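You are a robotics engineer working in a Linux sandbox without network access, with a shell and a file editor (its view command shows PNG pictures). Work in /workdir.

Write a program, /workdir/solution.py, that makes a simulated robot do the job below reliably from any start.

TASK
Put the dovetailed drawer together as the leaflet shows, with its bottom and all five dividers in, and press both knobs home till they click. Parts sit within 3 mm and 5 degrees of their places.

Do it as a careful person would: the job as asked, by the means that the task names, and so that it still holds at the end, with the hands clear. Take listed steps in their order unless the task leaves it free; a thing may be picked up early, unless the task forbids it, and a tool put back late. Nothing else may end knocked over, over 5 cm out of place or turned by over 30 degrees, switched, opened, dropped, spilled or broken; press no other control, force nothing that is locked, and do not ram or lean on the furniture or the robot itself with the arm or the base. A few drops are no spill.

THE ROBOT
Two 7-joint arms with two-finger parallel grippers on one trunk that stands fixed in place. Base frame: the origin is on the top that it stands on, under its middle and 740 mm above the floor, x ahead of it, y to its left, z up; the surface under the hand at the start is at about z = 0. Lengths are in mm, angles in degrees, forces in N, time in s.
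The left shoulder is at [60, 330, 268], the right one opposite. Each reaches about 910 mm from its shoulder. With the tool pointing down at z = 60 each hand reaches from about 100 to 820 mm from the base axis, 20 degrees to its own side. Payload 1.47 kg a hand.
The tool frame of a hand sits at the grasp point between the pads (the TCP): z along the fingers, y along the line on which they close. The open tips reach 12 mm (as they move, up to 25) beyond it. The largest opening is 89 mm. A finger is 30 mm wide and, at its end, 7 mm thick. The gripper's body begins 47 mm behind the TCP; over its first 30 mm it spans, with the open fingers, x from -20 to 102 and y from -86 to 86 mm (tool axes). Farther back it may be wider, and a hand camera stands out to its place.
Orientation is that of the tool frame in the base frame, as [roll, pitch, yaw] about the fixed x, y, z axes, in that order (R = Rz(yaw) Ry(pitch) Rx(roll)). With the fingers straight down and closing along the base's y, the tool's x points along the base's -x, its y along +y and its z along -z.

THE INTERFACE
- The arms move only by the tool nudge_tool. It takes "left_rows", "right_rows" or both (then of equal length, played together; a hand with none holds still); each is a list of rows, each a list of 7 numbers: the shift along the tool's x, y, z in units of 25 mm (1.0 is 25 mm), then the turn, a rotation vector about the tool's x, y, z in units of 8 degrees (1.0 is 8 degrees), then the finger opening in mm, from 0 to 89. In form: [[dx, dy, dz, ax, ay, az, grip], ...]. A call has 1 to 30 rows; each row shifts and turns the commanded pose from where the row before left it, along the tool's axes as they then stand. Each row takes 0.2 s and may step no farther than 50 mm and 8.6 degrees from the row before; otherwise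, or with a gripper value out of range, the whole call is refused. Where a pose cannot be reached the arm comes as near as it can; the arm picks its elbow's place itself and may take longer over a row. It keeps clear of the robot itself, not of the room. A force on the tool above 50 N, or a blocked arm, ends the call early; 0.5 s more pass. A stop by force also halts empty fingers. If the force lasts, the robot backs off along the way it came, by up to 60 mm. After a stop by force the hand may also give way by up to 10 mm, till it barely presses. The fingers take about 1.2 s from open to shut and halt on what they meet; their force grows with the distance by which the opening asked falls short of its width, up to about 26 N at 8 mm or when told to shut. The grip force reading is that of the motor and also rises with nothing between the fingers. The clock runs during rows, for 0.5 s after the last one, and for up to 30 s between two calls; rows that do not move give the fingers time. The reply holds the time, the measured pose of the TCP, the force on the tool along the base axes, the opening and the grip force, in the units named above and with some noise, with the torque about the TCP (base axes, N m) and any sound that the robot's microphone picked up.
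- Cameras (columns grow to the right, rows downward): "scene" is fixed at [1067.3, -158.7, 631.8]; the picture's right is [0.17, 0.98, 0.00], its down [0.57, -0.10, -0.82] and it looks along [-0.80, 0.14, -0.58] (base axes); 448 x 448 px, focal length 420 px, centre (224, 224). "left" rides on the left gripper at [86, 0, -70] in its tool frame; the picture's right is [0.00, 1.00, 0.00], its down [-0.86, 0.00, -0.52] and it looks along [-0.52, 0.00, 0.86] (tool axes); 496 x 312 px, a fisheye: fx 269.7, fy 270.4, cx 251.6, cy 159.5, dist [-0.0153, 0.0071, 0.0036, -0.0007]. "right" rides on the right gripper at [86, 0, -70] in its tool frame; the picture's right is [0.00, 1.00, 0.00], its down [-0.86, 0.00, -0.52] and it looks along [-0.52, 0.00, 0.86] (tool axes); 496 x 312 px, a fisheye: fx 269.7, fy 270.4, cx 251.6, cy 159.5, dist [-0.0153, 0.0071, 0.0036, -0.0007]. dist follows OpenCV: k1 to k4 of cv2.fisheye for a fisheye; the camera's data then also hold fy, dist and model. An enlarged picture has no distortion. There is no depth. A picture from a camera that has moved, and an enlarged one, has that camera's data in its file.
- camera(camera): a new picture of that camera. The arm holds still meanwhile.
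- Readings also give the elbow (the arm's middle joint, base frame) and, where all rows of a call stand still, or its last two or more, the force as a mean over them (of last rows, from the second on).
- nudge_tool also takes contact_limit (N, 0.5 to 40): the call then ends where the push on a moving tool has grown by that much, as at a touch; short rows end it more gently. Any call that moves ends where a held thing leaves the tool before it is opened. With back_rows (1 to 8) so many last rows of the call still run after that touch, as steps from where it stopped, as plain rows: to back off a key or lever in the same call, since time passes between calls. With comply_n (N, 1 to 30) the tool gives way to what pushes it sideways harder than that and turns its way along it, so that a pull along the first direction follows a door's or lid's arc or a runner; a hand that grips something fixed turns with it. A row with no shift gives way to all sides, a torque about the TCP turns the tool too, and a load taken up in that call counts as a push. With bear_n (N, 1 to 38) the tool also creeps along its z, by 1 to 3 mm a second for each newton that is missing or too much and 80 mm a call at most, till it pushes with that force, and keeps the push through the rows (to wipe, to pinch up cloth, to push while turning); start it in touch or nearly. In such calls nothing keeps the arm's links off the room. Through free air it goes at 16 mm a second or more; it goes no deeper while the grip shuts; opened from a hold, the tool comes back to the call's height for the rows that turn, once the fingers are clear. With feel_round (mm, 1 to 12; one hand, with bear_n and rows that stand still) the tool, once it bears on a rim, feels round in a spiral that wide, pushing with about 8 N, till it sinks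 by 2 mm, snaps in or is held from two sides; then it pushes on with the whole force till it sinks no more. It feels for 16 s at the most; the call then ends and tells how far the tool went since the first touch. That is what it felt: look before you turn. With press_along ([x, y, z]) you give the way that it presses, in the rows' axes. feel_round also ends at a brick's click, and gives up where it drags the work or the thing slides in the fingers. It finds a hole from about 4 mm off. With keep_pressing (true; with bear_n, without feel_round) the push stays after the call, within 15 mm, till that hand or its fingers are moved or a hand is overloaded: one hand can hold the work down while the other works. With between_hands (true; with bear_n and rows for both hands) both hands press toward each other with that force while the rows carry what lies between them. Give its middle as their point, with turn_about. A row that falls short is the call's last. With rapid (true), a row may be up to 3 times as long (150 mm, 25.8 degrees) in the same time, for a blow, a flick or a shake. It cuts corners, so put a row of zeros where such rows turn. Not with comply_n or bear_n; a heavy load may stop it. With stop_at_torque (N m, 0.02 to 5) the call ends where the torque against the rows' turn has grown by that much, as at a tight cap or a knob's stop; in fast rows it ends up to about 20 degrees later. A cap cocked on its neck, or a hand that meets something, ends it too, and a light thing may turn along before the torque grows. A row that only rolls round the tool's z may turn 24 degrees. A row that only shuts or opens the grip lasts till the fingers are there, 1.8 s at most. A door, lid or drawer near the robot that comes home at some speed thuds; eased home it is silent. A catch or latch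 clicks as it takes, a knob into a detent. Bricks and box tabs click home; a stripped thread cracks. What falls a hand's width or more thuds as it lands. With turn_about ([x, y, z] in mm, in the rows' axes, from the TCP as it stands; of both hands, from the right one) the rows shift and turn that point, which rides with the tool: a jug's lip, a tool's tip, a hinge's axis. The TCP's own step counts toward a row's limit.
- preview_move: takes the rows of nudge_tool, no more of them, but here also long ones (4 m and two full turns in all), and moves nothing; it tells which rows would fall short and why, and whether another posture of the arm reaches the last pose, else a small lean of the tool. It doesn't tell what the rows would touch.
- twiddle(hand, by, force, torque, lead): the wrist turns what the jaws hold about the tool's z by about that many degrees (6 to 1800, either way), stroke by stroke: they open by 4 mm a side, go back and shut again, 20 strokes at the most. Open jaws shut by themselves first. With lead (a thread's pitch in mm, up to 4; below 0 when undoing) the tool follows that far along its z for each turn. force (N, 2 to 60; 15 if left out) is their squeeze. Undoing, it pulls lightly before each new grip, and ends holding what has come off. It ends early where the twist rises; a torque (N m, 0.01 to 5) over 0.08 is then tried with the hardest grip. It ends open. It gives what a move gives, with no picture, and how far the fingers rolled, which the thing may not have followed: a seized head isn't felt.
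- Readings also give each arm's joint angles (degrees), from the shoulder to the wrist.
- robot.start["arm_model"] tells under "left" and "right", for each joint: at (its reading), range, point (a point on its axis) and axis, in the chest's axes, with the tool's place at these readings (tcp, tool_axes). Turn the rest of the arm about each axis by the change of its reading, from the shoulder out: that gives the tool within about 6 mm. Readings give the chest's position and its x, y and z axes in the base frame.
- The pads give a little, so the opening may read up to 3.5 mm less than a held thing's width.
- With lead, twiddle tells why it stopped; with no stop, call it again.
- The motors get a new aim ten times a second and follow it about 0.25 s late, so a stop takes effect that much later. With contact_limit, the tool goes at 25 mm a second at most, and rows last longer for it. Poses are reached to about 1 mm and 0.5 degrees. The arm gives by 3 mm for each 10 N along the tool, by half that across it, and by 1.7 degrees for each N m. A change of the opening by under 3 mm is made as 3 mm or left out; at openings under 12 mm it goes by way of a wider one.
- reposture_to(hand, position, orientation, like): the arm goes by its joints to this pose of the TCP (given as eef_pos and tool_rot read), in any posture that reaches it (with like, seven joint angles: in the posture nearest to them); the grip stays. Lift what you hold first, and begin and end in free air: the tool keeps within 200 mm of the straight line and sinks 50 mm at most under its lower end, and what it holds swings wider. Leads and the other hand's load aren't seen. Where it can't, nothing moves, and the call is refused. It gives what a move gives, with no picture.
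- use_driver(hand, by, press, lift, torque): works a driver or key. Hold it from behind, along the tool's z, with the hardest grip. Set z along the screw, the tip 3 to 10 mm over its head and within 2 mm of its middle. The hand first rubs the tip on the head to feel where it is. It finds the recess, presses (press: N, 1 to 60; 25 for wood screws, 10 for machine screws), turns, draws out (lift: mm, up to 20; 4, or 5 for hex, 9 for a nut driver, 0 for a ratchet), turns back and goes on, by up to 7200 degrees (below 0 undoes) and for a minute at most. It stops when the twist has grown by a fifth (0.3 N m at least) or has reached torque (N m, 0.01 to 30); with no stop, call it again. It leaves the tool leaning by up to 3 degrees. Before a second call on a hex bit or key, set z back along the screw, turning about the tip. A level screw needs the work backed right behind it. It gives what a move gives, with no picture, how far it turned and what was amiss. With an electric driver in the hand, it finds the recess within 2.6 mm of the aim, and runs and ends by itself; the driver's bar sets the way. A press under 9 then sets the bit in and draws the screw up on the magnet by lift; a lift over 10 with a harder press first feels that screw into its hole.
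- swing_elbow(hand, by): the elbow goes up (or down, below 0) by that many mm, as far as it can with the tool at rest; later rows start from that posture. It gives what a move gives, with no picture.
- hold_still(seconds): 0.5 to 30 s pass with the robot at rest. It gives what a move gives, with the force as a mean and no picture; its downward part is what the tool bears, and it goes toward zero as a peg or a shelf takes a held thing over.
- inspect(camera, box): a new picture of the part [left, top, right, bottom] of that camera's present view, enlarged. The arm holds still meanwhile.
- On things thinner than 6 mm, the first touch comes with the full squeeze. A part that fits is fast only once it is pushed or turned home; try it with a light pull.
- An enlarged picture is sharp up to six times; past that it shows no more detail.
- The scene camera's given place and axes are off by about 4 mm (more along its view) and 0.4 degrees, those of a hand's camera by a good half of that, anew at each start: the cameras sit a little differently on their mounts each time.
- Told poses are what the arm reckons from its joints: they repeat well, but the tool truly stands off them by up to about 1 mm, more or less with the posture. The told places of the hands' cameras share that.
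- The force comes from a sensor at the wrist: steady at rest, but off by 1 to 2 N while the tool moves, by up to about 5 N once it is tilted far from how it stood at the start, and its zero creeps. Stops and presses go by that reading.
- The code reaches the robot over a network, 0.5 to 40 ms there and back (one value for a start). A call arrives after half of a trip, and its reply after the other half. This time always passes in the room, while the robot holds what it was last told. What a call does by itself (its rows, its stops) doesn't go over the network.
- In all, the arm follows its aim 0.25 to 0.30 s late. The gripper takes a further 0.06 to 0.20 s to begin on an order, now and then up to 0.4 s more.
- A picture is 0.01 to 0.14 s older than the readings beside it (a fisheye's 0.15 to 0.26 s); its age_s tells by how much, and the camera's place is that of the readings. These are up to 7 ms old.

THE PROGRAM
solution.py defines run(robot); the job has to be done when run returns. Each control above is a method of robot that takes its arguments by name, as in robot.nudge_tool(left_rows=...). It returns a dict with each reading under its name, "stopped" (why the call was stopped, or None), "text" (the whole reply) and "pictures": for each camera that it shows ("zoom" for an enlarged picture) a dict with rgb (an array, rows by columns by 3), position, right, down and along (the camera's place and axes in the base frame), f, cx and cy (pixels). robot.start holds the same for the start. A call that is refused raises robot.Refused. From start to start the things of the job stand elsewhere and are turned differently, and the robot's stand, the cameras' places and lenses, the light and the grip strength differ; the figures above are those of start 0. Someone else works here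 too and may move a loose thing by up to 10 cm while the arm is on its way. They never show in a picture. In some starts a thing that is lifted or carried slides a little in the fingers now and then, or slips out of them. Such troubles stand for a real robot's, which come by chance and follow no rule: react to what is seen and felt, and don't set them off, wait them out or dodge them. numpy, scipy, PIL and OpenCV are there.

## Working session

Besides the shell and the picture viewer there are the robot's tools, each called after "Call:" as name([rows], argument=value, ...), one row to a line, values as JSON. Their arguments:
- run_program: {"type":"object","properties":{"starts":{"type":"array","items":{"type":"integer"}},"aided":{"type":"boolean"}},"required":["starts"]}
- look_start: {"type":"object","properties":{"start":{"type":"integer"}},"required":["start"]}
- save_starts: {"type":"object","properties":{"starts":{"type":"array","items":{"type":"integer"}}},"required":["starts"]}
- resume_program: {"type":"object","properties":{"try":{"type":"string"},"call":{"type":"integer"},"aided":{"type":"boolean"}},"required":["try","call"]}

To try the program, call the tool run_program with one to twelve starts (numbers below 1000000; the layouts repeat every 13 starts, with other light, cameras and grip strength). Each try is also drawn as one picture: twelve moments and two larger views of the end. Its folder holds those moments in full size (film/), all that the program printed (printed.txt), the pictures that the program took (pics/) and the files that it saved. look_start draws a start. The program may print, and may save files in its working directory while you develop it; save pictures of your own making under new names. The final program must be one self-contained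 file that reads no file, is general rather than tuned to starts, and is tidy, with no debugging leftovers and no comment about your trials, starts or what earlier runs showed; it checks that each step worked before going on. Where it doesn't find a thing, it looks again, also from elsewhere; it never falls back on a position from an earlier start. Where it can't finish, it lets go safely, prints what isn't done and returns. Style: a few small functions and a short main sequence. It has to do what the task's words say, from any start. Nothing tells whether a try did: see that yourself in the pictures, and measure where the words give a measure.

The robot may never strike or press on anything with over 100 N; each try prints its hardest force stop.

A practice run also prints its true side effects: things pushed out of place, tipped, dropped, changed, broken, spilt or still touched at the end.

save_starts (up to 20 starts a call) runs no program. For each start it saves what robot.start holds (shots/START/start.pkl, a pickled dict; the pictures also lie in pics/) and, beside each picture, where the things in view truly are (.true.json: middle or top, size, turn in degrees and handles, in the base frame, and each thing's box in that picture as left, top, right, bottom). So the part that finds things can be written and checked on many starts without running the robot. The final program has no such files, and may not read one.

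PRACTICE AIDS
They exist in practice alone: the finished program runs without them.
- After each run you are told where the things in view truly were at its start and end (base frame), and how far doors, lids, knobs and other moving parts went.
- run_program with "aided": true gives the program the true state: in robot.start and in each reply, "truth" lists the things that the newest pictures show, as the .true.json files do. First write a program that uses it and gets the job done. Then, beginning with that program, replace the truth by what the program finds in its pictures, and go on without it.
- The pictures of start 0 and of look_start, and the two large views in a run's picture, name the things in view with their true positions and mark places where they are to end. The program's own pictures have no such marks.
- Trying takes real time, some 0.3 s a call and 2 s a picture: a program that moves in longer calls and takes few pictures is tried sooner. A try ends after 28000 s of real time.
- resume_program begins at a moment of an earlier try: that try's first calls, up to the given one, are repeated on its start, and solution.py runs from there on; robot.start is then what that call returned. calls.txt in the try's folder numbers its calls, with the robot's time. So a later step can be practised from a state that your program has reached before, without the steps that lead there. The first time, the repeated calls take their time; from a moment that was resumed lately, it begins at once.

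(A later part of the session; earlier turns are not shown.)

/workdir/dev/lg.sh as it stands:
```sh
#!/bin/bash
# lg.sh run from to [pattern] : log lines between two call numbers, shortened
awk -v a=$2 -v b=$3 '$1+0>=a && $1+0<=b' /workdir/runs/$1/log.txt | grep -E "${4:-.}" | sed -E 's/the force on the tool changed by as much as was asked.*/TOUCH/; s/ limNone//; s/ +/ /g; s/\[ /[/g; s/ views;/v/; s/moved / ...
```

View /workdir/runs/026_start28/film.png

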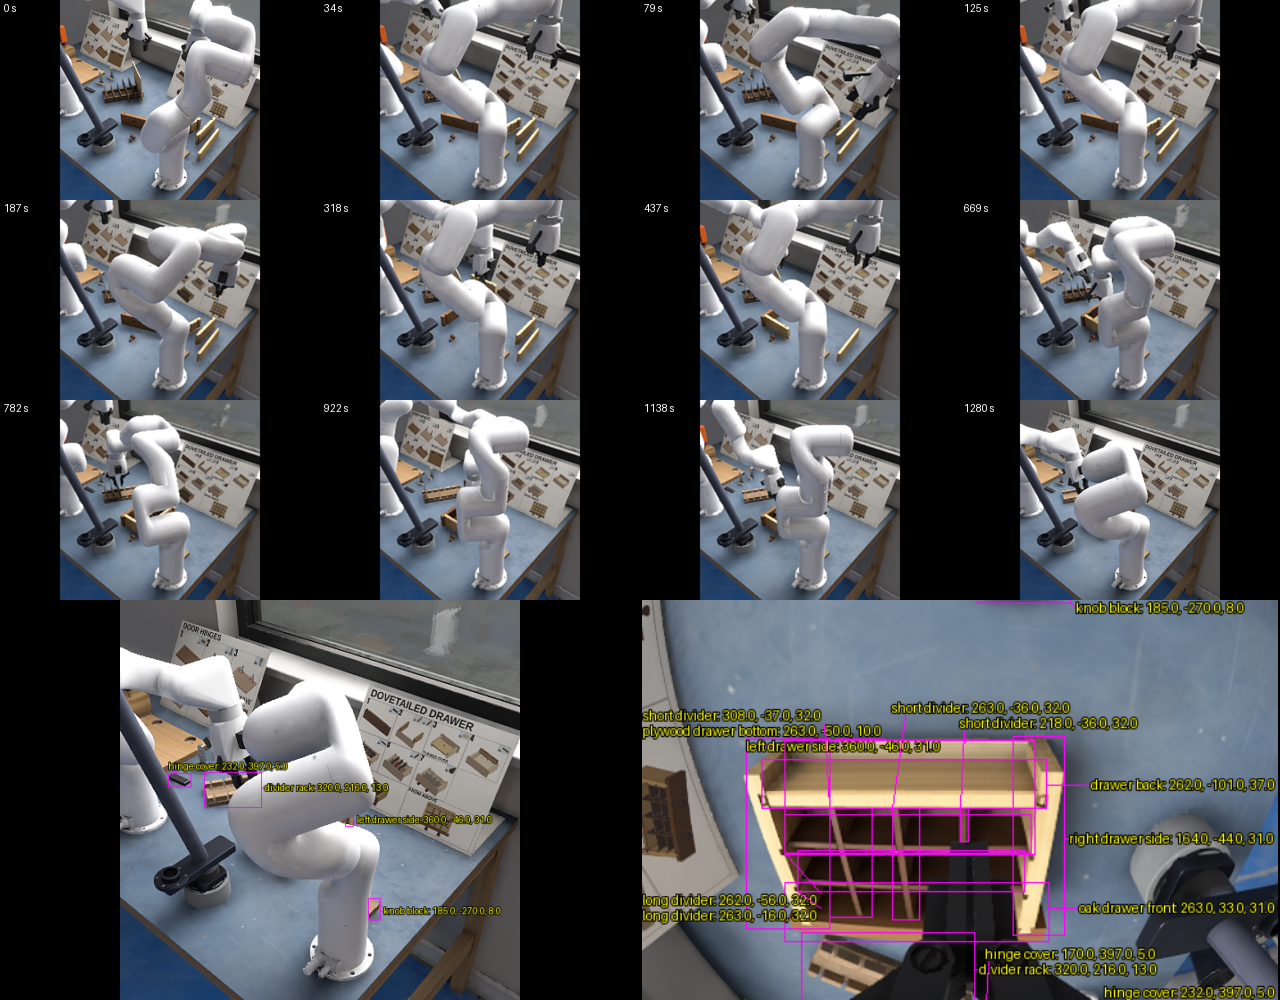

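```bash
cd /workdir && W=170 dev/lg.sh 026_start28 320 1100 "LEFT|FEEL|>>|ENDED|KNOB|heard|REFUSED"
```

```text
321 422s >> slide_in_bottom bottom
321 422s >> pick left bottom
348 451s >> hand_over left
348 451s >> meeting left
444 558s LEFT bottom -0.8 [-0.6 -0.4 -2.6]
460 576s >> drop_in back
460 576s >> pick right back
508 626s LEFT back -0.3 [0.4 -0.4 -0.1]
519 633s >> drop_in long divider
519 633s >> pick right long divider
577 687s LEFT long divider -0.2 [0. 0. 0.2]
588 694s >> drop_in long divider
588 694s >> pick left long divider
642 756s LEFT long divider 0.2 [-0.2 0.4 1.1]
653 762s >> drop_in short divider
653 762s >> pick right short divider
715 828s LEFT short divider 19.5 [0.5 -0.2 0.1]
723 830s LEFT short divider 19.6 [0.5 -0.3 -0.2]
724 836s FEEL 19.6 19.5 [1.2 0.2 2.1]
725 841s FEEL 19.6 0.1 [0.7 -1.2 3.2]
726 842s LEFT short divider 0.2 [0.4 -0.2 1.1]
737 850s >> drop_in short divider
737 850s >> pick right short divider
791 911s LEFT short divider 20.6 [0.2 0.8 0.2]
799 913s LEFT short divider 19.9 [0.2 0.2 0. ]
800 922s FEEL 19.9 20.0 [0.9 0.3 2.1]
801 928s FEEL 19.9 19.9 [1.1 0.6 1.9]
803 935s FEEL 19.9 16.3 [0.6 0.1 -0.6]
804 938s LEFT short divider 0.5 [0.4 -0.1 -0.2]
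815 950s >> drop_in short divider
815 950s >> pick right short divider
871 1013s LEFT short divider 18.9 [0.3 0. 0.7]
879 1015s LEFT short divider 19.2 [0.4 0.2 0.2]
880 1024s FEEL 19.2 18.9 [-0.4 0.5 2.8]
881 1028s FEEL 19.2 18.9 [-0.4 0.5 2.9]
883 1036s FEEL 19.2 7.6 [-0.4 0.5 -0.1]
884 1038s LEFT short divider -0.6 [0.9 0.2 -0.3]
895 1050s >> press_knob knob
895 1050s >> pick left knob
946 1115s LEFT 10.5 [-0.6 0.8 0. ]
966 1141s KNOB 11.0 11.5 [0.6 -0.8 0. ] [-0.5 0.2 0. ]
967 1142s KNOB 10.0 11.1 [0.4 -2.2 0.9] [-0.4 0.2 0.2]
968 1143s KNOB 9.0 10.0 [-0.2 -3.1 0.6] [-0.4 0.5 -0.1]
969 1144s KNOB 8.0 9.7 [0.1 -4.7 1.1] [-0.2 1.3 0. ]
970 1145s KNOB 7.0 9.2 [0.1 -6.9 1.6] [-0. 2.8 0.6]
971 1146s KNOB 6.0 8.9 [0.3 -7.6 2. ] [-0.1 3.4 1. ]
972 1146s KNOB 5.0 8.7 [0. -7.8 2.3] [-0. 3.7 0.8]
973 1147s KNOB 4.0 7.9 [-0.7 -9.5 0.8] [0.1 5.3 1.6]
974 1148s KNOB 3.0 7.7 [-0.7 -10. 0.8] [0.2 5.7 1.8]
975 1149s KNOB 2.0 7.1 [0.2 -11.3 1.4] [0.3 6.8 2. ]
976 1150s KNOB 1.0 6.3 [-0.7 -12.4 1.7] [0.3 7.8 2.4]
977 1151s KNOB 0.0 5.9 [-0.3 -13.6 1.4] [0.5 8.7 2.8]
978 1152s KNOB -1.0 5.5 [-0.6 -14.1 0.7] [0.4 9.5 3. ]
979 1153s KNOB -2.0 4.8 [0.3 -15. 0.8] [0.4 10.4 3.3]
980 1154s KNOB -3.0 4.1 [-0.8 -16. 0.4] [0.4 11.1 3.6]
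981 1155s KNOB -4.0 3.7 [-1.3 -16.3 -0.3] [0.4 11.7 3.8]
982 1156s KNOB -5.0 3.0 [-0.9 -17. -0.4] [0.6 12.5 4. ]
983 1156s KNOB -6.0 2.3 [-0.8 -17.1 -0.6] [0.6 12.8 4.2]
984 1157s KNOB -7.0 1.5 [-0.9 -17.2 -0.8] [0.7 12.9 3.9]
985 1158s KNOB -8.0 0.5 [-0.7 -16.8 -0.8] [0.6 13.2 4.1]
986 1159s KNOB -9.0 -0.7 [-0.9 -17.2 -0.7] [0.6 13.2 4.1]
987 1160s KNOB -10.0 -7.7 [2.1 -7.6 0.8] [-0.5 6.7 1.9]
988 1161s KNOB -11.0 -7.8 [1.2 -9.2 1.1] [-0.6 6.8 1.9]
989 1161s KNOB -12.0 -7.8 [2.4 -10.7 1.9] [-0.5 6.9 1.9]
990 1162s KNOB -13.0 -8.6 [2. -12.9 2.7] [-0.7 7.7 2.2]
1000 1172s >> press_knob knob
1000 1172s >> pick left knob
1017 1194s REFUSED reposture_to it found no way there; nothing [0.2 -17.1 70.1 134.6 -17.7 24.4 98.2] [-30.8 19. 114.9 137.1 -21.6 53.2 109.9]
1017 1194s REFUSED reposture_to it found no way there; nothing [-13.8 0.8 86.2 132.7 2.8 64.2 101.7] [-30.8 19. 114.9 137.1 -21.6 53.2 109.9]
1044 1226s LEFT 10.8 [-0.1 0.7 0.6]
1065 1250s KNOB 11.0 11.0 [0.2 -1. 0.2] [-0.6 -0.4 -0.2]
1066 1251s KNOB 10.0 10.3 [0.2 -1. 0.2] [-0.6 -0.3 -0.2]
1067 1252s KNOB 9.0 9.4 [0.2 -0.8 -0.3] [-0.5 -0.3 -0.3]
1068 1253s KNOB 8.0 7.8 [0.5 -0.7 0.2] [-0.6 -0.3 -0.3]
1069 1253s KNOB 7.0 7.3 [1.5 -1.5 0.5] [-0.5 -0.4 -0.3]
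1070 1254s KNOB 6.0 6.5 [0.1 -0.9 -0.1] [-0.5 -0.2 -0.3]
1071 1255s KNOB 5.0 5.1 [0.1 -1.3 -0.1] [-0.6 -0.2 -0.2]
1072 1256s KNOB 4.0 4.4 [0.4 -0.8 0.1] [-0.4 -0.2 -0.3]
1073 1257s KNOB 3.0 2.9 [0.3 -0.7 0.3] [-0.5 -0.2 -0.2]
1074 1258s KNOB 2.0 2.4 [-0.7 -1. 0.4] [-0.6 -0.3 -0.3]
1075 1258s KNOB 1.0 1.1 [-0.4 -1.8 0.3] [-0.4 -0.4 -0.2]
1076 1259s KNOB 0.0 0.9 [0.6 -2.7 0.5] [-0.5 -0.3 -0.3]
1077 1260s KNOB -1.0 -0.3 [0.4 -2.7 0.4] [-0.4 -0.3 -0.2]
1078 1261s KNOB -2.0 -0.7 [0.4 -3.9 1.1] [-0.7 0.4 0. ]
1079 1262s KNOB -3.0 -1.2 [1.4 -5.9 2.5] [-0.9 1.9 0. ]
1080 1263s KNOB -4.0 -1.5 [0.5 -7.5 2.6] [-0.8 3. 0.6]
1081 1264s KNOB -5.0 -1.9 [1.6 -9. 3.5] [-1.1 4. 1.1]
1082 1265s KNOB -6.0 -2.7 [0.3 -9.2 1.1] [-1. 5.2 1.5]
1083 1265s KNOB -7.0 -3.1 [2. -12.1 4.7] [-1. 6.2 1.9]
1084 1266s KNOB -8.0 -3.1 [1.5 -11.2 2.2] [-1. 6.3 2.1]
1085 1267s KNOB -9.0 -3.9 [1.4 -13.5 3. ] [-1.3 7.8 2.4]
1086 1268s KNOB -10.0 -4.1 [1.5 -14.2 3.6] [-1.4 8.3 2.5]
1087 1269s KNOB -11.0 -4.8 [1.3 -15.4 3.8] [-1.5 9.4 3. ]
1088 1270s nudge l n2 pos [215.5 60.2 47.9] rot [-179.8 14.2 90.4] F [-1.8 14.7 4.5] M [0.11, -0.1, -0.03] o 24.4 {'heard': 'snap'} ['heard: snap']
1088 1270s KNOB -12.0 -6.0 [1.9 -14.7 4.5] [-1.3 9.6 3.3]
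1089 1270s KNOB -13.0 -6.5 [1.4 -16. 4.8] [-1.5 9.9 3.3]
```

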